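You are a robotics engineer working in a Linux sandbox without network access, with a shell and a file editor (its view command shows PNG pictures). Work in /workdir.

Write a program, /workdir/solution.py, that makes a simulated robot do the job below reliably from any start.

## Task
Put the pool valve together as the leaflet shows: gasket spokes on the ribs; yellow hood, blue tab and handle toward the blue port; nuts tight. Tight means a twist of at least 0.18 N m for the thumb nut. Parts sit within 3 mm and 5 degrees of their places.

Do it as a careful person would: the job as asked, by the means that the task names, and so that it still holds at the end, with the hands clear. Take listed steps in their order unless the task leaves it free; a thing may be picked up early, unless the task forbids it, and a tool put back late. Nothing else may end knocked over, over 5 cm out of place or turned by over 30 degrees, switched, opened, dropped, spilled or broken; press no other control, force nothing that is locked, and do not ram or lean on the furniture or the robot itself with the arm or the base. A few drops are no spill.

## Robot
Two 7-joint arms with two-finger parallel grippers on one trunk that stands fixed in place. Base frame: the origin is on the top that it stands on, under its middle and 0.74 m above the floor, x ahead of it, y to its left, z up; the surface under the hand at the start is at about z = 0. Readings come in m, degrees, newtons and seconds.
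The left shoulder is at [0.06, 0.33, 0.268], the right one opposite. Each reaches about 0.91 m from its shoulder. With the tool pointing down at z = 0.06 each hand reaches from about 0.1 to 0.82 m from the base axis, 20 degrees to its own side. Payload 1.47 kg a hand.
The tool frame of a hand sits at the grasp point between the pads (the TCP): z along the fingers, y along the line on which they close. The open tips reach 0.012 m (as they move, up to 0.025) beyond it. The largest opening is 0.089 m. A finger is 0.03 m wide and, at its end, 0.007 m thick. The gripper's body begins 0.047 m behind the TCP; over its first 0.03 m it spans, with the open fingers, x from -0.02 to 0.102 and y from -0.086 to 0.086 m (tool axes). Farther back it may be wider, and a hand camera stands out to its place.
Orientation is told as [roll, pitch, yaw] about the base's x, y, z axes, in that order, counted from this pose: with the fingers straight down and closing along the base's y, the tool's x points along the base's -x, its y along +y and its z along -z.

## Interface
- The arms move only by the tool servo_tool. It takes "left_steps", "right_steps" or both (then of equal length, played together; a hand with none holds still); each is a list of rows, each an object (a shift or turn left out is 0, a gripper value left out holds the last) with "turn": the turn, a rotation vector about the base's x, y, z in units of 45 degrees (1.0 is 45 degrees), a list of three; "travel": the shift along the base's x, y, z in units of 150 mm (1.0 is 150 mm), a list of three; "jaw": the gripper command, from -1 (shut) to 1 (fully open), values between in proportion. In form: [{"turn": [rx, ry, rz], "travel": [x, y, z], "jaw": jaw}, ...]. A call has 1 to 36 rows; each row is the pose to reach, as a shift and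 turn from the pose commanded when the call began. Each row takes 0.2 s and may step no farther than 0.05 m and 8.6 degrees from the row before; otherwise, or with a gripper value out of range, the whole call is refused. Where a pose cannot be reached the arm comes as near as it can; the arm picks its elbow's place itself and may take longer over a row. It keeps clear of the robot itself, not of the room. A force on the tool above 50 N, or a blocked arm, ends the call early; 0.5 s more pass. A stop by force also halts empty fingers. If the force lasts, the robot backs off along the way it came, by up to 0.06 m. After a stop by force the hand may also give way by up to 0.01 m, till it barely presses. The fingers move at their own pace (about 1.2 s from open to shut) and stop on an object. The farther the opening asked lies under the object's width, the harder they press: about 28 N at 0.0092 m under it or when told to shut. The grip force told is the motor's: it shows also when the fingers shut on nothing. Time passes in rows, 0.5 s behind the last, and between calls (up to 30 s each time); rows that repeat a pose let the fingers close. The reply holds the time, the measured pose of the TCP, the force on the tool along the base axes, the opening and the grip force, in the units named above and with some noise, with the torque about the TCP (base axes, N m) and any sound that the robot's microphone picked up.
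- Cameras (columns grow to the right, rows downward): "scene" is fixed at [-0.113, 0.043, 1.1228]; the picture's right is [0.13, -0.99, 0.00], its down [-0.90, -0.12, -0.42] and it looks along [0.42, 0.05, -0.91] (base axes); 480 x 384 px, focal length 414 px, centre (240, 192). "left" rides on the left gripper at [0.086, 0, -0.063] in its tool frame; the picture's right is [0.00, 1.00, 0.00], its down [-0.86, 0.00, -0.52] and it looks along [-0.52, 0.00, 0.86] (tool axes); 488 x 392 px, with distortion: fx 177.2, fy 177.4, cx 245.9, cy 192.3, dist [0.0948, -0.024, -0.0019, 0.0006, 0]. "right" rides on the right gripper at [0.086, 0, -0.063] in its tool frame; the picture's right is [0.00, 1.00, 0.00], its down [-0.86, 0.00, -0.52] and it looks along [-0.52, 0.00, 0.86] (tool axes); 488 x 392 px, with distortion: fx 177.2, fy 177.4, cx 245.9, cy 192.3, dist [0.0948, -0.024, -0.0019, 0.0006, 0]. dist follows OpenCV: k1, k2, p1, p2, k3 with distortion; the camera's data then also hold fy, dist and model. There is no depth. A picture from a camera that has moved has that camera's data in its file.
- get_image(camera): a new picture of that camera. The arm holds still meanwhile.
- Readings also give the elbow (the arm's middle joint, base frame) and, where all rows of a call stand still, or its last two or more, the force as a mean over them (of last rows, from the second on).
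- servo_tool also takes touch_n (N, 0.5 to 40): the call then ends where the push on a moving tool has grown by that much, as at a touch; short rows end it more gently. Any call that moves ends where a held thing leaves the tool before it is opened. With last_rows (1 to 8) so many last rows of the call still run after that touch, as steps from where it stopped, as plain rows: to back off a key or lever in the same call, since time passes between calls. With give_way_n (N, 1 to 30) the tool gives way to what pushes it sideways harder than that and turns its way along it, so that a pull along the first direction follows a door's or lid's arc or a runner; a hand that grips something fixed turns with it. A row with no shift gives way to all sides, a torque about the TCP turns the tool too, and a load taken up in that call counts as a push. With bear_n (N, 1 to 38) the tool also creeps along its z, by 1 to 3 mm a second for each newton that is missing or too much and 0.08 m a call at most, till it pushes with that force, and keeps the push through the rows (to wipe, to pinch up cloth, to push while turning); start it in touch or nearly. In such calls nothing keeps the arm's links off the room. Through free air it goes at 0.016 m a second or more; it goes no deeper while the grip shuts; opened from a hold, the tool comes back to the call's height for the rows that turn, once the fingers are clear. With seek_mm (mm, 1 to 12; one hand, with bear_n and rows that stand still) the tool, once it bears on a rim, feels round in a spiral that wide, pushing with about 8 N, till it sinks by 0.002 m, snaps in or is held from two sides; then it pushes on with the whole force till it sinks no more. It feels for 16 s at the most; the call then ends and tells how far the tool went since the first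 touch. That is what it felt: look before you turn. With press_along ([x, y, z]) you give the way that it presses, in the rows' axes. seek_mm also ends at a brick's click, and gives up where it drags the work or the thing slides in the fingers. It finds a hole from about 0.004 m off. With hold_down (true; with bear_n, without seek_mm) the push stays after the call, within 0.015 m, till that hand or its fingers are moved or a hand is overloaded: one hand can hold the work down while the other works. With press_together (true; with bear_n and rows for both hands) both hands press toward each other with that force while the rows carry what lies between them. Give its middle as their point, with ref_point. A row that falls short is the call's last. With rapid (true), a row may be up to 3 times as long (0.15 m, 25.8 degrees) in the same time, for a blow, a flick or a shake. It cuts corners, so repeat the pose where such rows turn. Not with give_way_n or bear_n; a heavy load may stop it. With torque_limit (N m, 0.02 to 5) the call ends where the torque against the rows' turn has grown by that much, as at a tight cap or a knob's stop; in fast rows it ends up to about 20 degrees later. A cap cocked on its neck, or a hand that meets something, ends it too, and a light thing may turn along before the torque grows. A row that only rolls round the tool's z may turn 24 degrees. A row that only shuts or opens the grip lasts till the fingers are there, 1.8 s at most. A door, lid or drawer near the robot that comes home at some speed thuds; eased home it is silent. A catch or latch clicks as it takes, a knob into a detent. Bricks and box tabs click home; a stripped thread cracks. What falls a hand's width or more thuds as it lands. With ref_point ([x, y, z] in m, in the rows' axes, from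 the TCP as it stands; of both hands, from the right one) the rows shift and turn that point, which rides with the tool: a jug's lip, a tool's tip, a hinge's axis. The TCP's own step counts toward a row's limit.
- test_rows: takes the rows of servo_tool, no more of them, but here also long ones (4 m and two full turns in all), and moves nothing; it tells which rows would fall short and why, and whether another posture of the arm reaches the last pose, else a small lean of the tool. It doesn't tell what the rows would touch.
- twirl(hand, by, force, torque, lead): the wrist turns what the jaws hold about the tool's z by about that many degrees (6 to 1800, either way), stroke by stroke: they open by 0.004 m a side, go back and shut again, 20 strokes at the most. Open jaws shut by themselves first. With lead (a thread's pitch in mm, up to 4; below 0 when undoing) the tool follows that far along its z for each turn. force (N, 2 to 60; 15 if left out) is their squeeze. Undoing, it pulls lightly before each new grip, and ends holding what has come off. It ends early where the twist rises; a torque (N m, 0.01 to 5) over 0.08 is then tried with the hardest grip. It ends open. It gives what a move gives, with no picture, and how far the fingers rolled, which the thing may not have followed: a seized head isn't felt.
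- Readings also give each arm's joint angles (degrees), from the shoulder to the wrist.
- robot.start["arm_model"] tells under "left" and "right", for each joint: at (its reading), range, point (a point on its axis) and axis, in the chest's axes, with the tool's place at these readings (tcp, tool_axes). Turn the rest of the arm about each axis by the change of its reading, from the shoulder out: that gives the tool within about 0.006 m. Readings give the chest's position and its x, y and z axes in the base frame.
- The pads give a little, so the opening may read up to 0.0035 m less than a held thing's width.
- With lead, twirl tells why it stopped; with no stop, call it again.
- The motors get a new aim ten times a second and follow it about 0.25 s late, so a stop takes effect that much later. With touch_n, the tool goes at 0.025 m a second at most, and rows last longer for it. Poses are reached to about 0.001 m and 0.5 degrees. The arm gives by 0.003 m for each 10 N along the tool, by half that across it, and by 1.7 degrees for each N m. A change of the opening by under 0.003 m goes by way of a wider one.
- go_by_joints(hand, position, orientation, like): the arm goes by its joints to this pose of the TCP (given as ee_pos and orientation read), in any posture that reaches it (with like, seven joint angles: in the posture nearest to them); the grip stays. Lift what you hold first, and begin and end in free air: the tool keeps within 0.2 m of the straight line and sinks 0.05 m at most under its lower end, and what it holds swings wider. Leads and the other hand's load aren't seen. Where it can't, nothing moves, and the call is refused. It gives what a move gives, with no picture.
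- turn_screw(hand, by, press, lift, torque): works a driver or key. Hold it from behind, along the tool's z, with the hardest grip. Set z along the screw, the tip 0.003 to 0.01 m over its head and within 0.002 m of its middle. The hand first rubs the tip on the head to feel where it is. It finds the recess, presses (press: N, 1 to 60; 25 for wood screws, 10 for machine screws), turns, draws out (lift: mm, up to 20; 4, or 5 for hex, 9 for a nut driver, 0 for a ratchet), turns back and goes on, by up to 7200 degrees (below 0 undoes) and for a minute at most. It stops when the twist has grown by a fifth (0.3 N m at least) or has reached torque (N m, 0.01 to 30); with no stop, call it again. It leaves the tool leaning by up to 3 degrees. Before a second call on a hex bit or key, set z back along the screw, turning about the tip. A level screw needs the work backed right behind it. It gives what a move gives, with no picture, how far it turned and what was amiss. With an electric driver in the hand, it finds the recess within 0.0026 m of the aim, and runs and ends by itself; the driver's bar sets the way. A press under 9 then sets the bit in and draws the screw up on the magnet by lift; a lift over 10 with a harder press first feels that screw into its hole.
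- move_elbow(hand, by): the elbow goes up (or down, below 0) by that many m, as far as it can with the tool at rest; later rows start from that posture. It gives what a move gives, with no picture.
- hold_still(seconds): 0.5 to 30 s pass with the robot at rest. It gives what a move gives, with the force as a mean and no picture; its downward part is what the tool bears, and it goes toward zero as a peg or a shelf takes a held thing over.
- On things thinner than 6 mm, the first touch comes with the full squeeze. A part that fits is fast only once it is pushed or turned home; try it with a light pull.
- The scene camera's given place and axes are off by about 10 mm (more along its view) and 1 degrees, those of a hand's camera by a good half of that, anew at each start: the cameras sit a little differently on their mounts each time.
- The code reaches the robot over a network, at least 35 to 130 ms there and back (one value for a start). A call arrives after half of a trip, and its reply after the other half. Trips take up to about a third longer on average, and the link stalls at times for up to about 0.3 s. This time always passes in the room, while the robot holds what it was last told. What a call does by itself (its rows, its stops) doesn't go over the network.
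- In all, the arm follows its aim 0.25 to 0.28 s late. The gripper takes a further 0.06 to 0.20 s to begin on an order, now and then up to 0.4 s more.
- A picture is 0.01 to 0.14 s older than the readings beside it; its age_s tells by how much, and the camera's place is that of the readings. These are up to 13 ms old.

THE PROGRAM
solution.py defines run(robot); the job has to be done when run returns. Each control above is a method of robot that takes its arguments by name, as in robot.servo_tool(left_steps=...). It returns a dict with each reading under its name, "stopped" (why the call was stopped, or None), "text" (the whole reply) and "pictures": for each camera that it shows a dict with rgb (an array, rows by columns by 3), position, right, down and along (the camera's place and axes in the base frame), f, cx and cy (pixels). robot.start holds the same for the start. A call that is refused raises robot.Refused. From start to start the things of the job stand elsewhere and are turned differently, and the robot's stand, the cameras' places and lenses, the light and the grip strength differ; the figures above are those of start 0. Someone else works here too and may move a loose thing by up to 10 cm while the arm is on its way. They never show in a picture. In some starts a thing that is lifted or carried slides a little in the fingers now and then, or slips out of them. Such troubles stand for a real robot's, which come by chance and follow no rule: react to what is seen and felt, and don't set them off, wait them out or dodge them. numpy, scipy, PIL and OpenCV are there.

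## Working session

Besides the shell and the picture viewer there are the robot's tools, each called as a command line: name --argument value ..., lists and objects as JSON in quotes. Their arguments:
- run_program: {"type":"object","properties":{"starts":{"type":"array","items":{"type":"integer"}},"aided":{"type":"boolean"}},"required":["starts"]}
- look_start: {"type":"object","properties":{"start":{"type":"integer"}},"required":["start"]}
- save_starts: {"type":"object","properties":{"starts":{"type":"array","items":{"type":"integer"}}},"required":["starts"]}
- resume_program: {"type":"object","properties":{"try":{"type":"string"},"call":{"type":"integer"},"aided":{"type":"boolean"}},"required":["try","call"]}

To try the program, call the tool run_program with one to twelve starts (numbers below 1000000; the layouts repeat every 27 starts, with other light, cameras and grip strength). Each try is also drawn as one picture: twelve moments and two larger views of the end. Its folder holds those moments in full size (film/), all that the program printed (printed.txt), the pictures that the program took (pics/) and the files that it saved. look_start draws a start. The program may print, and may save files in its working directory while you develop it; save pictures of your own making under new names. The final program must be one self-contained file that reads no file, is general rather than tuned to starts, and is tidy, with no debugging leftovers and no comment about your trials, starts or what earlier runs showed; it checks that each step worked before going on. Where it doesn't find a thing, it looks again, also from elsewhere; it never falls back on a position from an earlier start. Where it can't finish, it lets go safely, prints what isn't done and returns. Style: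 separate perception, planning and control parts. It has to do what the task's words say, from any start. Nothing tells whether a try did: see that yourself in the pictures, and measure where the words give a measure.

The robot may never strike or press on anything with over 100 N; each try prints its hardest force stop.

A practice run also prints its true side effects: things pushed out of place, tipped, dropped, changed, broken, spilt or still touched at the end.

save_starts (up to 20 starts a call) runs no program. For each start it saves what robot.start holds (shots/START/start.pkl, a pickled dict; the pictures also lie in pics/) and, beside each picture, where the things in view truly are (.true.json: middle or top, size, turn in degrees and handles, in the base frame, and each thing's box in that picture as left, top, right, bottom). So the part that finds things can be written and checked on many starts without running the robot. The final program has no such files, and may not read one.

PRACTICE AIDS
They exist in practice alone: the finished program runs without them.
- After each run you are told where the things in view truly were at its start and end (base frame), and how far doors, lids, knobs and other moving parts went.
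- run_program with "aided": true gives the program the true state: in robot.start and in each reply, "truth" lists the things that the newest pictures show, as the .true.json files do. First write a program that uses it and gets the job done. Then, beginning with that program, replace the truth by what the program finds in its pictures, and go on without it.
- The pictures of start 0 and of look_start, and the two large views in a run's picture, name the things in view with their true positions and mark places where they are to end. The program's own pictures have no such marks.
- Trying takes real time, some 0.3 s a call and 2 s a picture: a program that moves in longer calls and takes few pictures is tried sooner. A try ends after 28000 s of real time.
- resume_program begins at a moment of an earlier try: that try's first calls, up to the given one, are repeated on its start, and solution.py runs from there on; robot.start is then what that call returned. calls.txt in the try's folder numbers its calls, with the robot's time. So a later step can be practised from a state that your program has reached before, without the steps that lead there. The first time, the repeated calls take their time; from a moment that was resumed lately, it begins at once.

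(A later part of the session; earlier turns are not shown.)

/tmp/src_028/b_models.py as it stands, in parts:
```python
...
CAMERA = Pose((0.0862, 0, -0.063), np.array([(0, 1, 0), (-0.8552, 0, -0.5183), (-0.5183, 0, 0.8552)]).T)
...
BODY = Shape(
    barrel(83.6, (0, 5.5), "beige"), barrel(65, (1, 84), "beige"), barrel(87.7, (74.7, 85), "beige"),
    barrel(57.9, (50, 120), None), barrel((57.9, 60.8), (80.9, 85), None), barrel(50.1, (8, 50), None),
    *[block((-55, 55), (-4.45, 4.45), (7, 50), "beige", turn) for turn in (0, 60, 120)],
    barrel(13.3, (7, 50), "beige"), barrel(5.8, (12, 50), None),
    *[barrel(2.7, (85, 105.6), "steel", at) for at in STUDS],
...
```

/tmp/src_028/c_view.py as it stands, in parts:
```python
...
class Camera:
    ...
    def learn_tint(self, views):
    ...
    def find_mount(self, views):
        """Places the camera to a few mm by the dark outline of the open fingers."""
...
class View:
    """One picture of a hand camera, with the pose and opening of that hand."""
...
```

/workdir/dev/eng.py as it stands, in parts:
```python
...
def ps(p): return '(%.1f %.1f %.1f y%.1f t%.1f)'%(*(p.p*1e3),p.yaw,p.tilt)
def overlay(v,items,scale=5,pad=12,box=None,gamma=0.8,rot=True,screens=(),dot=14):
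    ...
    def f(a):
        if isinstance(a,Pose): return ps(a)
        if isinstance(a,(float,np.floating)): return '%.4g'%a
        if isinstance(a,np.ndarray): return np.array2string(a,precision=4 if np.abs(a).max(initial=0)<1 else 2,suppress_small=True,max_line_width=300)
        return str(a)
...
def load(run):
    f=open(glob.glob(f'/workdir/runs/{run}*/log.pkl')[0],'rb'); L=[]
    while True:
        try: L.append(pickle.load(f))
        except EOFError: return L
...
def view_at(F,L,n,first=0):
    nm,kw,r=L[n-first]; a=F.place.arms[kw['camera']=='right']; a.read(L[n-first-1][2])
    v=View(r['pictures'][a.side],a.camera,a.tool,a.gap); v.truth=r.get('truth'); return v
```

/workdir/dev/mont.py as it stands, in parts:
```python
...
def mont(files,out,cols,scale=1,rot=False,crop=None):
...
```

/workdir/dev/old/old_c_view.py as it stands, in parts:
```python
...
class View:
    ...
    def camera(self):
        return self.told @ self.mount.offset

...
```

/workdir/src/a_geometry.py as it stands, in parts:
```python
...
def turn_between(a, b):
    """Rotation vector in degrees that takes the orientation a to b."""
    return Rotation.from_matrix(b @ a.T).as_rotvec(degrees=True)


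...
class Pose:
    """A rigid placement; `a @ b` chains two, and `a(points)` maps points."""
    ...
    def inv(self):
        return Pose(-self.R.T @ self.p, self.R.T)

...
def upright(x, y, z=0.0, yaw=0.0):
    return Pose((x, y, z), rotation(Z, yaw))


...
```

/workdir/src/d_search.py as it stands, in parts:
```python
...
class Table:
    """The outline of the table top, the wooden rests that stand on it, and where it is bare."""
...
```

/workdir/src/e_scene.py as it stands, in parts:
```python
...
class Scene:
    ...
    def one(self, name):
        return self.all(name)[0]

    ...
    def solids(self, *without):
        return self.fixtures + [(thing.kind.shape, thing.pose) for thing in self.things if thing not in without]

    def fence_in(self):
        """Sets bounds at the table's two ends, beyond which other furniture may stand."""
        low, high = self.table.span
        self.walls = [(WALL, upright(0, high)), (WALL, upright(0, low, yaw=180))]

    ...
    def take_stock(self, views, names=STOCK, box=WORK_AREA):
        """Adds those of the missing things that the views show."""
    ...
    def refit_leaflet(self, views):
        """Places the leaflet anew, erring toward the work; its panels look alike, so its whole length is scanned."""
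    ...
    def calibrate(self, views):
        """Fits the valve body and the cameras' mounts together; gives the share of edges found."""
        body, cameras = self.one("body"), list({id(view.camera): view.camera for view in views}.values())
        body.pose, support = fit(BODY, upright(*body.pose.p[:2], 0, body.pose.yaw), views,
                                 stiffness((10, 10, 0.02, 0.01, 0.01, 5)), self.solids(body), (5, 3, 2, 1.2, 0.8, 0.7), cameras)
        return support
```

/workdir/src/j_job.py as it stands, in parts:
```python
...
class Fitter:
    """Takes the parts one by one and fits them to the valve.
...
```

```bash
cd /workdir; cat src/g_plan.py
```

```text
# ======================================================================================
# Planning: how to hold each part, and where it goes
# ======================================================================================

HOVER = 0.07
THREAD_LENGTH, THREAD_PITCH = 0.0065, 0.001
SHORTEST_STROKE = 56
STANCES = {"rotor": [rotation(X, 16)], "handle": [ON_SIDE, ON_SIDE.T, rotation(Y, -22)], "pin": [ON_SIDE],
           "nut": [FLAT, ON_SIDE], "spring": [FLAT, ON_SIDE]}
AROUND = [(np.array([*polar(1, turn), 0]), np.array([*polar(1, turn + 90), 0])) for turn in range(0, 180, 10)]


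class Grip:
    """A way to hold a thing: the tool's pose in the thing's frame, and the width between the pads.

    It still holds if the fingers come to a stop up to `spare` short of that pose. A grip that is
    only planned asks for more `clearance` round the hand than one that has been taken.
    In a `makeshift` one the thing may turn, so it only serves to carry it to a better place.
    """

    def __init__(self, tool, point, width, opening, spare=0.0, cost=0.0, clearance=0.8 * MM, makeshift=False):
        self.tool, self.point, self.width, self.opening = tool, point, width, opening
        self.spare, self.cost, self.clearance, self.makeshift = spare, cost, clearance, makeshift


def pinches(point, closing, down, width, play, depth, leans=(0,), rise=15.0, cost=0.0):
    """Grips round a point (mm), with the camera on either side and the tool leaning about the closing line.

    The pads' lowest corner passes the point by `depth`; at the point their edge lies at most `rise` higher.
    """
    grips = []
    for y in (closing, -closing):
        for lean in leans:
            z = rotation(y, lean) @ down
            x, sine, cosine = np.cross(y, z), np.sin(np.radians(abs(lean))), np.cos(np.radians(lean))
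            along = min(15.0, rise / max(sine, 1e-6))
            edge = np.add(point, (depth - along * sine) * down) + (15 - along) * np.sign(lean) * x
            place = edge * MM - tip_reach(width * MM) * z
            grips.append(Grip(Pose(place, np.c_[x, y, z]), np.multiply(point, MM), width * MM, (width + play) * MM,
                              max(2.5, 0.7 * min(depth, 8)) * MM, cost + abs(lean) / 30))
    return grips


def round_pinches(height, width, play, depth, leans, rise=15.0, cost=0.0):
    return [grip for _, closing in AROUND
            for grip in pinches((0, 0, height), closing, -Z, width, play, depth, leans, rise, cost)]


def slanted_pinches(height, width):
    """Grips that serve a short cylinder both when it stands and when it lies."""
    return [grip for out, closing in AROUND[::9] for side in (-1, 1) for end in (-1, 1)
            for grip in pinches((0, 0, height), closing, unit(side * out + end * Z), width, 14, 0.5, cost=2.0)]


def lying_pinches(height, width, leans, endwise=False):
    """Grips across a short cylinder that lies, or on its two ends, for places too tight for a slanted hand."""
    return [grip for out, closing in AROUND[::9] for side in (-1, 1)
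            for grip in pinches((0, 0, height), Z if endwise else closing, side * out, width, 12, 5, leans, cost=2.0)]


def on_stem_flat(leans=(0,)):
    return pinches((0, 0, 79), Y, -Z, 7.6, 24, 9, leans)


def over_cheeks(down):
    """Grips on either end of the pin's head, which lean so that the pads pass over the cheeks of its cradle."""
    return [grip for end, way in ((-16, 1), (0.4, -1)) for grip in pinches((0, 0, end), np.cross(Z, down), down, 16, 5, 6.3, (-18, 18))
            if way * grip.tool.R[2, 2] > 0]


def makeshift_grips(thing):
    """Grips from above in every direction, for a small thing that lies where its proper grips have no room."""
    shape, middle, grips = thing.kind.shape, thing.middle / MM, []
    points = thing.pose(np.vstack([shape.inner, shape.corners])) / MM - middle
    depth = min(middle[2] - thing.corners[:, 2].min() / MM - 2, 7)
    for (out, closing), aside in product(AROUND, (0, -10, 10, -20, 20)):
        between = points[np.abs(points @ out - aside) < 15]
        if abs(aside) + 2 < shape.radius / MM and len(between) and np.ptp(between @ out) > 11:
            low, high = (between @ closing).min(), (between @ closing).max()
            grips += pinches(middle + aside * out + (low + high) / 2 * closing, closing, -Z, high - low, 7, depth,
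                             (0,) if aside else (0, -20, 20), depth, (high - low + abs(aside)) / 20)
    return [Grip(thing.pose.inv @ grip.tool, thing.pose.inv(grip.point), grip.width, 0.004 * np.ceil(grip.opening / 0.004),
                 grip.spare, grip.cost, makeshift=True) for grip in grips]


@lru_cache(maxsize=None)
def grips_for(name, on_rest):
    """The grips for a kind of thing; `on_rest` tells that it lies on a wooden rest."""
    few, many = (0, -15, 15), (0, -15, 15, -28, 28)
    most = (*many, -7, 7, -40, 40)
    if name == "gasket":
        return [grip for turn in range(0, 360, 60) for grip in pinches(
            (*polar(30, turn), 4), np.array([*polar(1, turn + 90), 0]), -Z, 7.1, 7.5, 2.7, few)]
    if name == "rotor":
        return on_stem_flat(many) + round_pinches(50, 17.8, 20, 14, (0, -20, 20, -40, 40), cost=1.0)
    if name == "washer":
        return round_pinches(3, 34, 12, 1.8, most, rise=1.8)
    if name == "spring":
        return round_pinches(12, 30, 16, 6, most, rise=5) + slanted_pinches(12, 30) + lying_pinches(12, 30, many)
    if name == "cover":
        return round_pinches(26, 52, 22, 13, many)
    if name == "nut":
        knob_down = [grip for _, closing in AROUND[::9] for grip in pinches((0, 0, 11.5), closing, Z, 25.2, 14, 4.3, (-45, 45), 4.3)]
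        return (round_pinches(11.5, 25.2, 16, 7, most, rise=5) + slanted_pinches(11.5, 25.2) + knob_down
                + lying_pinches(11.5, 25.2, many) + lying_pinches(8.5, 17, many, endwise=True))
    if name == "handle":
        return [grip for x, cost in ((-4, 0), (32, 0.6)) for grip in pinches((x, 0, 12), Y, -Z, 25.2, 17, 8, many, cost=cost)] + [
            grip for x, z, width, cost in ((33, 12, 22.8, 0), (95, 17, 17.2, 0.6)) for side in (-Y, Y)
            for grip in pinches((x, 0, z), Z, side, width, 18, 8, many, cost=cost)] + [
            grip for side in (-Y, Y) for grip in pinches((63.7, 0, -17.5), X, side, 19.7, 14, 7, cost=2.5)]
    return [grip for down in (X, Y, -X, -Y) for grip in over_cheeks(down) + (
        [] if on_rest else pinches((0, 0, -16), np.cross(Z, down), down, 16, 12, 4.5))]


class Seat:
    """Where a part belongs on the valve, and the way along which it gets there from `run` m before.

    The hand brings it to within `short` m of there, and something else does the rest.
    """

    def __init__(self, name, pose, run, way=-Z, short=0.0):
        self.kind, self.pose, self.way, self.back = KINDS[name], pose, way, -way * (run - short)
        self.part, self.turns = None, 0
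        self.goals = [pose.shifted(-way * short) @ upright(0, 0, 0, turn) for turn in range(0, 360, self.kind.period or 15)]

    def miss(self, pose):
        """By how many m and degrees a part at this pose is off the seat; a small part's play counts less."""
        local = self.pose.inv @ pose
        twist = abs(wrap(local.yaw, self.kind.period)) if self.kind.period else 0.0
        if self.kind.shape.small:
            return np.linalg.norm(local.p * (0.6, 0.6, 1.2)), 0.6 * local.tilt
        return np.linalg.norm(local.p), np.hypot(local.tilt, twist)

    def fits(self, pose, most_shift=0.004, most_turn=4.0):
        shift, turn = self.miss(pose)
        return shift < most_shift and turn < most_turn

    def engages(self, pose):
        """Whether a part at this pose is somewhere on its way in."""
        off = pose.p - self.goals[0].p
        return np.linalg.norm(np.cross(off, self.way)) < 0.008 and (self.back - off) @ self.way < 0

    def bears(self, nut):
        """Whether a nut stands on this stud; from above its two ends are hard to tell apart."""
        return np.linalg.norm((nut.middle - self.pose.p)[:2]) < 0.008 and abs(nut.pose.R[2, 2]) > 0.9 and nut.doubts < 2


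def seats_on(body):
    """The leaflet's steps in their order; x of the body points to its blue port."""
    def at(height, place=(0, 0)):
        return body @ Pose(np.array([place[0], place[1], height]) * MM)

    return [Seat("gasket", at(50), 0.044), Seat("rotor", at(60), 0.036), Seat("washer", at(78.3), 0.079, short=0.002),
            Seat("spring", at(84.3), 0.073), Seat("cover", at(85), 0.071),
            *[Seat("nut", at(93, stud), 0.02, short=THREAD_LENGTH) for stud in STUDS], Seat("handle", at(127), 0.03),
            Seat("pin", at(139.4, (0, -12.2)) @ Pose(R=rotation(X, -90)), 0.038, way=body.R @ Y)]


class Stroke:
    """A sweep of the hand round a stud: from a pose, clockwise by `span` degrees."""

    def __init__(self, cost, start, span):
        self.cost, self.start, self.span = cost, start, span

    def at(self, degrees):
        """The tool's pose so far along; it sinks with the thread."""
        return self.start.turned(rotation(Z, -degrees)).shifted(THREAD_PITCH * (self.span / 2 - degrees) / 360 * Z)

    def progress(self, tool):
        return wrap(self.start.yaw - tool.yaw - self.span / 2) + self.span / 2


class Planner:
    """Rates one arm's poses among the obstacles; a cost is infinite where something cannot be done.

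    `shortfalls` lists the poses that the arm has failed to reach.
    """

    def __init__(self, linkage, obstacles, table, shortfalls):
        self.linkage, self.obstacles, self.table, self.shortfalls = linkage, obstacles, table, shortfalls

    def risks(self, tools):
        """Per tool pose a cost for being near the other arm's base, or like a pose that was not reached; twice rules it out."""
        p, R = stack(tools)
        from_base = carried(tools, np.array([-0.15 * Z, CAMERA.p]))[..., :2] - self.linkage.shoulder[:2] * (1, -1)
        cost = 2 * ramp(np.linalg.norm(from_base, axis=2) + (0, 0.04), 0.24, 0.16).max(1)
        failures = sum((ramp(np.linalg.norm(p - pose.p, axis=1), 0.1, 0.03) * ramp((R * pose.R).sum((1, 2)), 1.5, 2.9)
                        for pose in self.shortfalls), np.zeros(len(p)))
        return np.where(failures < 1.8, cost + 3 * failures, np.inf)

    def costs(self, tools, gap, backs, least=0.8 * MM):
        """Per tool pose the cost of being there and of backing away from it by its vector."""
        tools, backs = np.array(tools), np.broadcast_to(backs, (len(tools), 3))
        line = [[tool.shifted(share * back) for tool, back in zip(tools, backs)] for share in (0, 0.2, 0.5, 1)]
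        free = np.min([hand_clearances(poses, gap, self.obstacles) for poses in line], axis=0)
        lean = np.array([180 - tool.tilt for tool in tools])
        costs = np.where((free > least) & (hand_heights(tools, gap) > 0.5 * MM) & (lean < 65),
                         ramp(free, least + 0.007, least) + lean / 40, np.inf)
        fine = np.flatnonzero(np.isfinite(costs))
        if len(fine):
            ends = [poses[i] for poses in (line[0], line[-1]) for i in fine]
            costs[fine] += (strains(self.linkage, ends, self.obstacles) + self.risks(ends)).reshape(2, -1).max(0)
        return costs

    def pick_costs(self, thing, grips):
        costs = np.array([grip.cost for grip in grips])
        for opening in {grip.opening for grip in grips}:
            group = [i for i, grip in enumerate(grips) if grip.opening == opening]
            tools = [thing.pose @ grips[i].tool for i in group]
            costs[group] += self.costs(tools, opening, [-HOVER * tool.R[:, 2] for tool in tools])
            points = carried(tools, hand_balls(round(opening, 3))[0])
            near_rest = ramp(self.table.from_rests(points), 0.012, 0.002) * (points[..., 2] < RESTS_TOP)
            costs[group] += near_rest.sum(1) / 8
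            p, R = stack(tools)
            for miss in thing.misses:
                alike = ramp(np.abs(R[:, :, 1] @ miss.R[:, 1]), 0.75, 1) * ramp(R[:, :, 2] @ miss.R[:, 2], 0.9, 1)
                costs[group] += 1.5 * alike * ramp(np.linalg.norm(p - miss.p, axis=1), 0.025, 0.005)
        return costs

    def best_placing(self, grip, goals, back):
        """The cost and the best of the goals for a thing that is held with this grip."""
        costs = self.costs([goal @ grip.tool for goal in goals], grip.opening, back, grip.clearance)
        return costs.min(), goals[costs.argmin()]

    def best_stroke(self, seat, gap):
        """A long and easy stroke round a nut's stud; near an arm's base only a leaning hand has one."""
        strokes, spans = [], np.arange(SHORTEST_STROKE, 320, 8)
        for lean in (0, -10, 10, -20, 20):
            tools = [facing(seat.pose((0, 0, (30 + abs(lean) / 10) * MM)), -turn, lean) for turn in range(0, 360, 8)]
            costs = self.costs(tools, gap, HOVER * Z) + 2 * self.risks(tools) + 2 * bool(lean)
            joints = self.linkage.solve(tools)[0]
            costs[(np.abs(joints[:, 6]) > 158) | (np.abs(joints - np.roll(joints, 1, 0)).max(1) > 25)] = np.inf
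            for first, tool in enumerate(tools):
                totals = (np.cumsum(np.roll(costs, -first))[spans // 8] * 8 + 1000) / spans
                strokes.append(Stroke(totals.min(), tool, int(spans[totals.argmin()])))
        return cheapest(strokes)

    def free_spots(self, kind, near, count=3):
        """Places on the bare table where a thing may be set down, roomy ones near a point first."""
        spots = table_grid(WORK_AREA, 0.03).reshape(-1, 3)
        reach = np.linalg.norm((spots - self.linkage.shoulder)[:, :2], axis=1)
        spots = spots[(reach > 0.25) & (reach < 0.55) & (self.table.inside(spots) > 0.12) & (spots[:, 0] > 0.15)]
        room = np.minimum(self.table.from_clutter(spots), clearances(spots[:, None] + 0.005 * Z, 0.0, self.obstacles, 0.2))
        room -= kind.shape.radius
        order = np.argsort(np.linalg.norm(spots - near, axis=1) + ramp(room, 0.06, 0.0))
        return spots[order][room[order] > 0.005][:count]

    def best_look(self, poses, gap=FULL_GAP):
        """The first of the poses that is easy to reach, else the easiest, else None."""
        costs = self.costs(poses, gap, 0.02 * Z, least=0.012) - [(180 - pose.tilt) / 40 for pose in poses]
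        return poses[(np.maximum(costs, 0.6) + 0.01 * np.arange(len(poses))).argmin()] if np.isfinite(costs.min()) else None


def grips_agree(first, second):
    """Whether two hands can hold a thing at once with these grips, and each can come and go."""
    if not 70 < angle_between(first.tool.R[:, 2], second.tool.R[:, 2]) < 130:
        return False
    for staying, moving in ((first, second), (second, first)):
        centres, radii = hand_balls(round(staying.width + 0.006, 3))
        line = [drawn_back(moving.tool, by) for by in (0, 0.015, 0.04)]
        if hand_clearances(line, moving.opening, [(Cloud(centres, radii), staying.tool)]).min() < 0.005:
            return False
    return True


def best_meeting(giver, taker, given, taken, thing):
    """The cost and the pose of a thing at which two hands, leaning evenly, can both hold it."""
    level = Rotation.align_vectors([-Z], [unit(given.R[:, 2] + taken.R[:, 2])])[0].as_matrix()
    across, apart = level @ (taken.R[:, 2] - given.R[:, 2]), giver.linkage.shoulder - taker.linkage.shoulder
    square_on = np.degrees(np.arctan2(apart[1], apart[0]) - np.arctan2(across[1], across[0]))
    poses = [Pose((x, y, z), rotation(Z, square_on + turn) @ level) for x in (0.3, 0.38, 0.46) for y in (-0.12, 0, 0.12)
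             for z in (0.13, 0.21) for turn in (0, -25, 25)]
    costs = np.array([np.linalg.norm(pose.p - thing.middle) + 4 * pose.p[2] for pose in poses])
    for planner, holds in ((giver, given), (taker, taken)):
        tools = [pose @ holds for pose in poses]
        costs += planner.costs(tools, 0.045, [-HOVER * tool.R[:, 2] for tool in tools], least=0.025)
    costs[clearances(carried(poses, thing.kind.shape.corners), 0.0, giver.obstacles) < 0.02] = np.inf
    return costs.min(), poses[costs.argmin()]


class Leg:
    """Where a held thing goes next: onto its seat, into the other hand with the grip `taken`, or onto the table."""

    def __init__(self, cost, goal=None, seat=None, taken=None):
        self.cost, self.goal, self.seat, self.taken = cost, goal, seat, taken


def cheapest(legs):
    return min(legs, key=lambda leg: leg.cost, default=Leg(np.inf))


class Routes:
    """The ways for a thing to go, best first: straight to its seat, through the other hand, or by the table.

    `planners` has a planner for each of the two hands. Without a seat the thing is only put aside,
    and one whose hold is in doubt goes by the table if it can.
    """

    def __init__(self, planners, thing, seat):
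        self.planners, self.thing, self.seat = planners, thing, seat
        self.grips = grips_for(thing.kind.name, 0.013 < thing.middle[2] < RESTS_TOP)
        onward = [self.to_seat, self.to_other_hand] if seat else []
        aside = [partial(self.to_table, stance) for stance in STANCES.get(thing.kind.name, [FLAT])]
        self.ways = aside + onward if thing.doubts > 1 else onward + aside

    def to_seat(self, hand, grip):
        return Leg(*self.planners[hand].best_placing(grip, self.seat.goals, self.seat.back), seat=self.seat)

    def to_other_hand(self, hand, grip):
        other = next(other for other in self.planners if other is not hand)
        offers = sorted(((taken.cost + self.to_seat(other, taken).cost, taken) for taken in self.grips
                         if grips_agree(grip, taken)), key=by_score)
        legs = []
        for onward, taken in offers[:3]:
            cost, meeting = best_meeting(self.planners[hand], self.planners[other], grip.tool, taken.tool, self.thing)
            legs.append(Leg(cost + onward, meeting, taken=taken))
        return cheapest(legs)

    def to_table(self, stance, hand, grip):
        kind, planner = self.thing.kind, self.planners[hand]
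        spins = [stance @ rotation(Z, spin) for spin in range(0, 360, 360 if kind.period else 90)]
        spin = min(spins, key=lambda R: (R @ grip.tool.R)[2, 2])
        rests = [resting(kind.shape, rotation(Z, yaw) @ spin) for yaw in range(0, 360, 30)]
        goals = [rest.shifted(spot) for spot in planner.free_spots(kind, self.thing.middle) for rest in rests]
        if not goals:
            return Leg(np.inf)
        drop = max(0.0, MM - hand_heights([goals[0] @ grip.tool], grip.opening)[0])
        cost, goal = planner.best_placing(grip, [goal.shifted(drop * Z) for goal in goals], HOVER * Z)
        return Leg(cost + drop / 0.005 if drop < 0.008 else np.inf, goal)

    def to_table_unturned(self, hand, grip):
        return self.to_table(self.thing.pose.R, hand, grip)

    def next_leg(self, hand, grip):
        """The best leg for a thing that is in hand, or None."""
        legs = (way(hand, grip) for way in ([] if grip.makeshift else self.ways) + [self.to_table_unturned])
        return next((leg for leg in legs if np.isfinite(leg.cost)), None)

    def best_pick(self, surcharges):
        """The hand and the grip with which the best way begins, or None."""
        pick = self.best_among(self.grips, self.ways, surcharges)
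        if pick is None and self.thing.kind.shape.small:
            return self.best_among(makeshift_grips(self.thing), [self.to_table_unturned], surcharges)
        return pick

    def best_among(self, grips, ways, surcharges):
        picks = sorted(((cost + surcharges[hand], hand, grip) for hand, planner in self.planners.items()
                        for cost, grip in zip(planner.pick_costs(self.thing, grips), grips) if np.isfinite(cost)), key=by_score)
        for way in ways:
            least, best = np.inf, None
            for cost, hand, grip in picks[:80]:
                if cost + 0.3 < least and (best is None or way != self.to_other_hand or cost < picks[0][0] + 0.7):
                    total = cost + way(hand, grip).cost
                    if total < least:
                        least, best = total, (hand, grip)
            if best:
                note("choose", self.thing.kind.name, self.thing.pose, getattr(way, "__name__", "table"), least, best[0].side, self.thing.pose @ best[1].tool)
                return best
        return None
```

```bash
cd /workdir; cat src/h_arm.py; cat src/b_models.py
```

```text
# ======================================================================================
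# Control: one arm
# ======================================================================================


class Setback(Exception):
    """A step went wrong in a way that a fresh look and another try may mend."""


def spaced(start, waypoints, speed):
    """Poses for the rows of a move through waypoints, gentle at both ends; speed is in m/s."""
    poses = [start] + list(waypoints)
    costs = [max(np.linalg.norm(b.p - a.p) / (0.2 * speed), np.linalg.norm(turn_between(a.R, b.R)) / 8.2, 1e-6)
             for a, b in zip(poses, poses[1:])]
    marks = np.r_[0, np.cumsum(costs)]
    paces = np.ones(int(np.ceil(marks[-1])) + (marks[-1] > 2))
    paces[[0, -1]] = 0.5
    times = np.minimum(np.cumsum(paces) / paces.sum() * marks[-1], marks[-1])
    p, R = stack(poses)
    places = np.stack([np.interp(times, marks, axis) for axis in p.T], 1)
    return [Pose(*pose) for pose in zip(places, Slerp(marks, Rotation.from_matrix(R))(times).as_matrix())]


class Arm:
    """One arm with its gripper and camera, its latest readings and what it holds."""

    def __init__(self, robot, side):
        self.robot, self.side, self.camera, self.jaw = robot, side, Camera(), 1.0
        chest = Pose(robot.start["chest position"], np.array(robot.start["chest axes"]).T)
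        self.linkage = Linkage(robot.start["arm_model"][side], chest)
        self.outward = np.sign(self.linkage.shoulder[1])
        self.held, self.grip, self.shortfalls = None, None, []
        self.read(robot.start)

    def read(self, reply):
        reading = {name[len(self.side) + 1:]: value for name, value in reply.items() if name.startswith(self.side + "_")}
        self.tool = Pose(reading["ee_pos"], Rotation.from_euler("xyz", reading["orientation"], True).as_matrix() @ DOWN)
        self.gap, self.joints = max(reading["finger_gap"], 0.0), np.array(reading["joint angles"])
        self.force = np.array(reading.get("mean force", reading["contact_force"]))
        self.torque, self.stopped, self.text = np.array(reading["torque"]), reply["stopped"], reply["text"]
        if self.held:
            self.held.pose = self.tool @ self.grip.tool.inv
            if self.gap < max(0.5 * self.grip.width, self.grip.width - 0.009) or reading["gripper_force"] < 5:
                thing, self.held = self.held, None
                thing.astray = True
                raise Setback(f"the {thing.kind.name} slipped out of the fingers")
        return not self.stopped

    def play(self, poses, **options):
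        """Runs rows to these poses, counted from where the tool is; False if something stopped them."""
        origin = self.tool
        while poses:
            turns = np.array([turn_between(origin.R, pose.R) for pose in poses[:36]])
            count = int(np.cumprod(np.linalg.norm(turns, axis=1) < 170).sum())
            rows = [{"travel": ((pose.p - origin.p) / 0.15).tolist(), "turn": (turn / 45).tolist(), "jaw": self.jaw}
                    for pose, turn in zip(poses[:count], turns)]
            if not self.read(self.robot.servo_tool(**{self.side + "_steps": rows}, **options)):
                return False
            origin, poses = poses[count - 1], poses[count:]
            if poses and self.tool.apart(origin)[0] > 0.01:
                return False
        return True

    def move(self, *waypoints, speed=0.2, **options):
        return self.play(spaced(self.tool, waypoints, speed), **options)

    def trimmed(self, stroke):
        """The part of a stroke that the robot says it can do; the hand stands at its middle."""
        halves = []
        for way in (1, -1):
            rows = [{"turn": [0, 0, way * turn / 45]} for turn in range(8, stroke.span // 2 + 8, 8)]
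            short = re.search(r"fall short: row (\d+)", self.robot.test_rows(**{self.side + "_steps": rows})["text"])
            halves.append(8 * int(short[1]) - 16 if short else stroke.span // 2)
        if sum(halves) < SHORTEST_STROKE:
            self.shortfalls.append(self.tool)
            raise Setback(f"the {self.side} hand has no room to turn")
        return Stroke(stroke.cost, stroke.at(stroke.span / 2 - halves[0]), sum(halves))

    def roll(self, stroke, to, gap, **options):
        """Sets the fingers, then goes round a stud to so many degrees along a stroke; False if something stopped it."""
        self.aim_fingers(gap)
        degrees, shift = to - stroke.progress(self.tool), 0.6 * (stroke.at(to).p - self.tool.p)
        pace = 23 if stroke.start.tilt > 179 else 8.2
        rows = [{"travel": (share * shift / 0.15).tolist(), "turn": [0, 0, float(-share * degrees / 45)], "jaw": self.jaw}
                for share in np.linspace(0, 1, max(int(abs(degrees) / pace) + 2, 6))[:36]]
        return self.read(self.robot.servo_tool(**{self.side + "_steps": rows}, **options))

    def settle(self, pose, way=Z):
        """Corrects what is left of the way to a pose; an error along `way` counts less."""
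        for _ in range(4):
            off = pose.p - self.tool.p
            if np.linalg.norm(off - 0.5 * (off @ way) * way) > 0.7 * MM or self.tool.apart(pose)[1] > 0.5:
                self.move(pose, speed=0.05)
        note("  settled", self.tool.p - pose.p, turn_between(pose.R, self.tool.R))

    def go_by_joints(self, pose):
        """Goes to a pose in the usual posture; False if the robot cannot."""
        angles, joints = Rotation.from_matrix(pose.R @ DOWN).as_euler("xyz", True), self.linkage.solve([pose])[0][0]
        try:
            return self.read(self.robot.go_by_joints(
                hand=self.side, position=pose.p.tolist(), orientation=angles.tolist(), like=joints.tolist()))
        except self.robot.Refused:
            return False

    def aim_fingers(self, gap):
        """Sets the opening that the fingers take during the next rows."""
        self.jaw = float(np.clip(2 * gap / FULL_GAP - 1, -1, 1))

    def set_fingers(self, gap):
        self.aim_fingers(gap)
        return self.play([self.tool])

    def clasp(self, thing, grip):
        """Shuts the fingers on a thing, which they centre between them; False if it is not there."""
        self.set_fingers(0.0)
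        note("  clasp", thing.kind.name, self.gap, grip.width, self.force)
        width = max(self.gap, 7 * MM) if grip.makeshift else grip.width
        if not -4.5 * MM < self.gap - width < 1.8 * MM:
            return False
        holds = thing.pose.inv @ self.tool
        self.held = thing
        self.grip = Grip(holds @ Pose(Y * holds.inv(grip.point)[1]), grip.point, width, grip.opening,
                         clearance=-MM, makeshift=grip.makeshift)
        return True

    def let_go(self):
        self.held = None
        self.set_fingers(self.grip.opening)

    def rest(self, seconds=0.5):
        self.read(self.robot.hold_still(seconds=seconds))

    def look(self):
        self.rest()
        return View(self.robot.get_image(camera=self.side)["pictures"][self.side], self.camera, self.tool, self.gap)

# ======================================================================================
# Models: the gripper and the things on the table (solids in mm)
# ======================================================================================

FULL_GAP = 0.0889
CAMERA = Pose((0.0862, 0, -0.063), np.array([(0, 1, 0), (-0.8552, 0, -0.5183), (-0.5183, 0, 0.8552)]).T)
DOWN = np.diag([-1.0, 1.0, -1.0])


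def tip_reach(gap):
    """How far the finger tips stand beyond the TCP at this opening."""
    return np.sqrt(0.055 ** 2 - (gap / 2 - 0.009) ** 2) - 0.0299


def polar(radius, degrees):
    return radius * np.cos(np.radians(degrees)), radius * np.sin(np.radians(degrees))


def link(a, b, radius, half_width):
    return Solid([(x, *np.add(end, polar(radius, turn))) for x in (-half_width, half_width)
                  for end in (a, b) for turn in range(0, 360, 45)], "black")


def slab(outline, half_width, colour):
    """An outline in x and z, spread evenly to both sides in y."""
    return Solid([(x, y, z) for x, z in outline for y in (-half_width, half_width)], colour)


@lru_cache(maxsize=None)
def fingers(gap):
    inner, tip, solids = gap / 2 / MM, tip_reach(gap) / MM - 0.8, []
    for s in (-1, 1):
        joint, elbow = (s * (inner + 11), tip - 46), (s * (inner + 26), tip - 61)
        solids += [block((-14.8, 14.8), (s * inner, s * (inner + 7.5)), (tip - 39, tip), "black"),
                   block((-9, 9), (s * (inner + 5), s * (inner + 12.5)), (tip - 46, tip - 9), "black"),
                   link(joint, (s * 20, -76), 7.5, 15), link(joint, elbow, 7, 7), link(elbow, (s * 35, -91), 7, 7)]
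    return Shape(*solids, block((-20, 20), (-50, 50), (-80, -47), "white"))


STUDS = [np.array([*polar(75, turn), 0]) for turn in (45, 225, 135, 315)]
BODY = Shape(
    barrel(83.6, (0, 5.5), "beige"), barrel(65, (1, 84), "beige"), barrel(87.7, (74.7, 85), "beige"),
    barrel(57.9, (50, 120), None), barrel((57.9, 60.8), (80.9, 85), None), barrel(50.1, (8, 50), None),
    *[block((-55, 55), (-4.45, 4.45), (7, 50), "beige", turn) for turn in (0, 60, 120)],
    barrel(13.3, (7, 50), "beige"), barrel(5.8, (12, 50), None),
    *[barrel(2.7, (85, 105.6), "steel", at) for at in STUDS],
    *[barrel(radius, span, colour, (0, 0, 42), axis) for axis, ring in ((X, "blue"), (Y, "black"), (-X, "black"))
      for radius, span, colour in ((27.5, (87.5, 105.5), ring), (15.5, (87.5, 105.5), None))])
GASKET = Shape(barrel(56.4, (0, 8), "black"), barrel(50, (0, 8), None),
               *[block((-54, 54), (-3.55, 3.55), (0, 8), "black", turn) for turn in (0, 60, 120)],
               barrel(13.1, (0, 8), "black"), barrel(6, (0, 8), None))
ROTOR = Shape(
    barrel(55, (-2, 8), "grey"), barrel(17.8, (8, 18.3), "grey"), barrel(8.9, (18.3, 67), "grey"),
    barrel(4.5, (-16, -2), "grey"), slab([(s * x, z) for s in (-1, 1) for x, z in ((7.6, 67), (7.6, 87.2), (4.8, 90))], 3.8, "grey"),
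    barrel(3.8, (-3.8, 3.8), None, (0, 0, 79.5), Y),
    Solid([(*polar(r, turn), z) for turn in (-32, 0, 32)
           for r, z in ((18.6, 8), (18.6, 18.3), (54.8, 8), (48.3, 18.3))], "yellow"))
WASHER = Shape(barrel(17, (0, 6), "white"), barrel(10.1, (0, 6), None))
SPRING = Shape(barrel(15, (0, 24), "steel"), barrel(11.7, (0, 24), None))
COVER = Shape(barrel(87.7, (0, 8), "black"), barrel(26, (8, 40.5), "black"), barrel(9.5, (0, 41), None),
              *[barrel(3.3, (0, 8.3), None, at) for at in STUDS], prism([(80, -13), (80, 13), (104, 0)], (2, 10), "blue"))
NUT = Shape(barrel(7.5, (0, 6), "brass"), barrel(12.6, (6, 17), "brass"), barrel(3.3, (0, 16), None),
            barrel((3.3, 4.2), (16, 17), None))
HANDLE = Shape(
    slab([(-19.7, 0), (-19.7, 23.6), (9, 23.6), (9, 0)], 12.2, "red"),
    slab([(9, 0), (9, 23.6), (71.8, 21.4), (71.8, 3.4)], 12.2, "red"),
    slab([(71.8, 3.4), (71.8, 21.4), (112.3, 26.1), (112.3, 13.8)], 12.2, "red"),
    slab([(51.6, 5), (74.4, 5), (63.3, -33.9), (70.1, -33.9)], 3.5, "red"),
    block((-8.3, 8.3), (-4.6, 4.6), (0, 23.6), None), barrel(3.8, (-12.2, 12.2), None, (0, 0, 12.3), Y))
PIN = Shape(barrel(8, (-15.6, 0), "steel"), barrel(3, (0, 28.6), "steel"), barrel((3, 1.5), (28.6, 31.2), "steel"))
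LEAFLET = Shape(Solid([(x, y, z) for x in (-210, 210) for y, z in ((-96, 0), (45, 265), (50, 265), (96, 0))], "grey"))
ARM_BASE = Shape(barrel(69, (0, 16), "white"), barrel(55, (16, 200), "white"), barrel(64, (200, 320), "white"))
OWN_COLUMN = Shape(barrel(80, (60, 320), "white"))
OTHER_COLUMN = Shape(barrel(100, (120, 560), "white"))
WALL = Shape(block((-1000, 1000), (15, 300), (0, 380), "white"), block((-1000, 1000), (100, 300), (380, 900), "white"))
RESTS_TOP = 0.033
POLE = Shape(block((-130, 55), (-45, 45), (0, 130), "black"), block((-130, 10), (-30, 30), (130, 900), "black"))


def resting(shape, R):
    """The pose in which a shape with this attitude touches z = 0 and has its middle over the origin."""
    x, y, _ = R @ shape.middle
    return Pose((-x, -y, -(shape.corners @ R[2]).min()), R)


class Kind:
    """A sort of thing: its shape, its symmetry about z in degrees (0: round) and how it may rest.

    `rests` lists attitudes, each with the height of its support; `mark` is a second colour
    that tells which way the thing points.
    """

    def __init__(self, name, shape, colour, period, yaw_step, rests=((np.eye(3), 0),), mark=None, sure=0.6):
        self.name, self.shape, self.colour, self.period, self.mark = name, shape, colour, period, mark
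        self.yaw_step, self.sure, self.resting_poses = yaw_step, sure, []
        self.supports = {support * MM for _, support in rests}
        for attitude, support in rests:
            for yaw in np.arange(0, max(period, 1) if abs(attitude[2, 2]) > 0.999 else 360, yaw_step):
                self.resting_poses.append(resting(shape, rotation(Z, yaw) @ attitude).shifted(support * MM * Z))

    def canonical(self, pose):
        """The same placement, told with z up where both ends are alike, and x level where a round thing lies."""
        if self.name in ("gasket", "washer", "spring") and pose.tilt > 90:
            pose = pose @ Pose(2 * self.shape.middle[2] * Z, rotation(X, 180))
        if not self.period:
            axis = pose.R[:, 2]
            x = unit(np.cross(Z if abs(axis[2]) < 0.9 else Y, axis))
            pose = Pose(pose.p, np.c_[x, np.cross(axis, x), axis])
        return pose


FLAT, ON_SIDE = np.eye(3), rotation(X, 90)
KINDS = {kind.name: kind for kind in (
    Kind("body", BODY, "beige", 360, 15, mark="blue", sure=0.4),
    Kind("leaflet", LEAFLET, "grey", 360, 8, sure=0.5),
    Kind("gasket", GASKET, "black", 60, 10, ((FLAT, 0), (FLAT, 12)), sure=0.5),
    Kind("rotor", ROTOR, "grey", 360, 30, [(FLAT, 6)] + [
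        (rotation((*polar(1, way), 0), lean), 0) for lean, step in ((17, 45), (120, 90)) for way in range(0, 360, step)],
        mark="yellow"),
    Kind("washer", WASHER, "white", 0, 45),
    Kind("spring", SPRING, "steel", 0, 30, ((FLAT, 0), (ON_SIDE, 0)), sure=0.7),
    Kind("cover", COVER, "black", 360, 15, mark="blue", sure=0.5),
    Kind("nut", NUT, "brass", 0, 24, [(rotation(X, lean), 0) for lean in (0, 180, 90, 50)]),
    Kind("handle", HANDLE, "red", 360, 15, ((ON_SIDE, 0), (ON_SIDE.T, 0), (FLAT, 0), (rotation(Y, -22), 0))),
    Kind("pin", PIN, "steel", 0, 20, ((ON_SIDE, 10), (ON_SIDE, 0)), sure=0.5))}
```

```bash
cd /workdir; cat > dev/t80.py <<'EOF'
# replay the survey's calibration
from eng import *
def survey_views(run):
    L=load(run)
    S=pickle.load(open(sorted(glob.glob(f'/workdir/runs/{run}*/state_*.pkl'),key=lambda f:int(f.split('_')[-1][:-4]))[0],'rb'))
    n_end=min(int(f.split('_')[-1][:-4]) for f in glob.glob(f'/workdir/runs/{run}*/state_*.pkl'))
    class R: start=dict(L[0][2],arm_model=S['model'])
    F=Fitter(R); W=F.place; sc=F.scene
    first={a.side:View(R.start['pictures'][a.side],a.camera,a.tool,a.gap) for a in W.arms}
    V=[view_at(F,L,n) for n in range(1,n_end+1) if L[n][0]=='get_image']
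    far=[v for v in V if v.tool.p[2]>0.27]; close=[v for v in V if v.tool.p[2]<=0.27]
    views=[]
    for a in W.arms:
        own=[first[a.side]]+[v for v in far if v.camera is a.camera]
        a.camera.find_mount(own); a.camera.learn_tint(own); views+=own
    sc.table=Table(views,sc.solids()); sc.fence_in()
    return F,views,close,S
if __name__=='__main__':
    F,views,close,S=survey_views(sys.argv[1]); sc=F.scene
    for a,c in zip(F.arms,S['cams']): print(a.side,'mount',(CAMERA.inv@a.camera.mount).p*1e3,'run:',(CAMERA.inv@Pose(c[0],c[1])).p*1e3,turn_between(CAMERA.R,c[1]))
    sc.take_stock(views,('leaflet','body')); sc.refit_leaflet(views)
    print([ (t['name'],t['centre']) for t in close[0].truth if 'body' in t['name']] if close[0].truth else '')
    b=sc.one('body'); ims=[overlay(v,[(BODY,upright(*b.pose.p[:2],0,b.pose.yaw))],scale=440,dot=10) for v in close]
    print(sc.calibrate(close),ps(b.pose))
    for a in F.arms: print(a.side,'mount',(CAMERA.inv@a.camera.mount).p*1e3,turn_between(CAMERA.R,a.camera.mount.R))
    ims+=[overlay(v,[(BODY,b.pose)],scale=440,dot=10) for v in close]
    cv2.imwrite('/workdir/o.png',mont(ims,4))
EOF
cat dev/mont.py; cd dev; OPENBLAS_NUM_THREADS=1 python3 t80.py 029_start100
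```

```text
import sys,cv2,numpy as np
def mont(files,out,cols,scale=1,rot=False,crop=None):
    ims=[]
    for f in files:
        im=cv2.imread(f) if isinstance(f,str) else f
        if crop: im=im[crop[1]:crop[3],crop[0]:crop[2]]
        if rot: im=im[::-1,::-1]
        im=cv2.resize(im,None,fx=scale,fy=scale,interpolation=cv2.INTER_CUBIC if scale>1 else cv2.INTER_AREA)
        if isinstance(f,str): cv2.putText(im,f.split('/')[-1][:-4],(3,14),0,0.5,(255,0,255),1)
        ims.append(im)
    h=max(i.shape[0] for i in ims); w=max(i.shape[1] for i in ims)
    ims=[cv2.copyMakeBorder(i,0,h-i.shape[0],0,w-i.shape[1],0) for i in ims]
    while len(ims)%cols: ims.append(ims[0]*0)
    cv2.imwrite(out,np.vstack([np.hstack(ims[k:k+cols]) for k in range(0,len(ims),cols)]))
left mount [-5. -0.  5.] run: [-6.69  0.12  3.61] [ 0.28  0.07 -1.03]
right mount [-1.  2. -1.] run: [-1.52  2.14 -0.91] [ 0.5   0.19 -1.06]
stock leaflet 0.56 (637.3 117.6 1.8 y-85.3 t2.6)
stock body 0.66 (283.0 152.6 -1.0 y-89.6 t3.7)
[]
0.18126013059018625 (285.9 152.0 -0.0 y-89.1 t0.0)
left mount [-6.69  0.12  3.61] [ 0.28  0.07 -1.03]
right mount [-1.52  2.14 -0.91] [ 0.5   0.19 -1.06]Traceback (most recent call last):
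  File "/workdir/dev/t80.py", line 27, in <module>
    cv2.imwrite('/workdir/o.png',mont(ims,4))
                                 ~~~~^^^^^^^
TypeError: mont() missing 1 required positional argument: 'cols'
```

```bash
cd /workdir/dev; sed -i "s#cv2.imwrite('/workdir/o.png',mont(ims,4))#mont(ims,'/workdir/o.png',4)#" t80.py; OPENBLAS_NUM_THREADS=1 python3 t80.py 029_start100 >/dev/null
```

```text
(no output)
```

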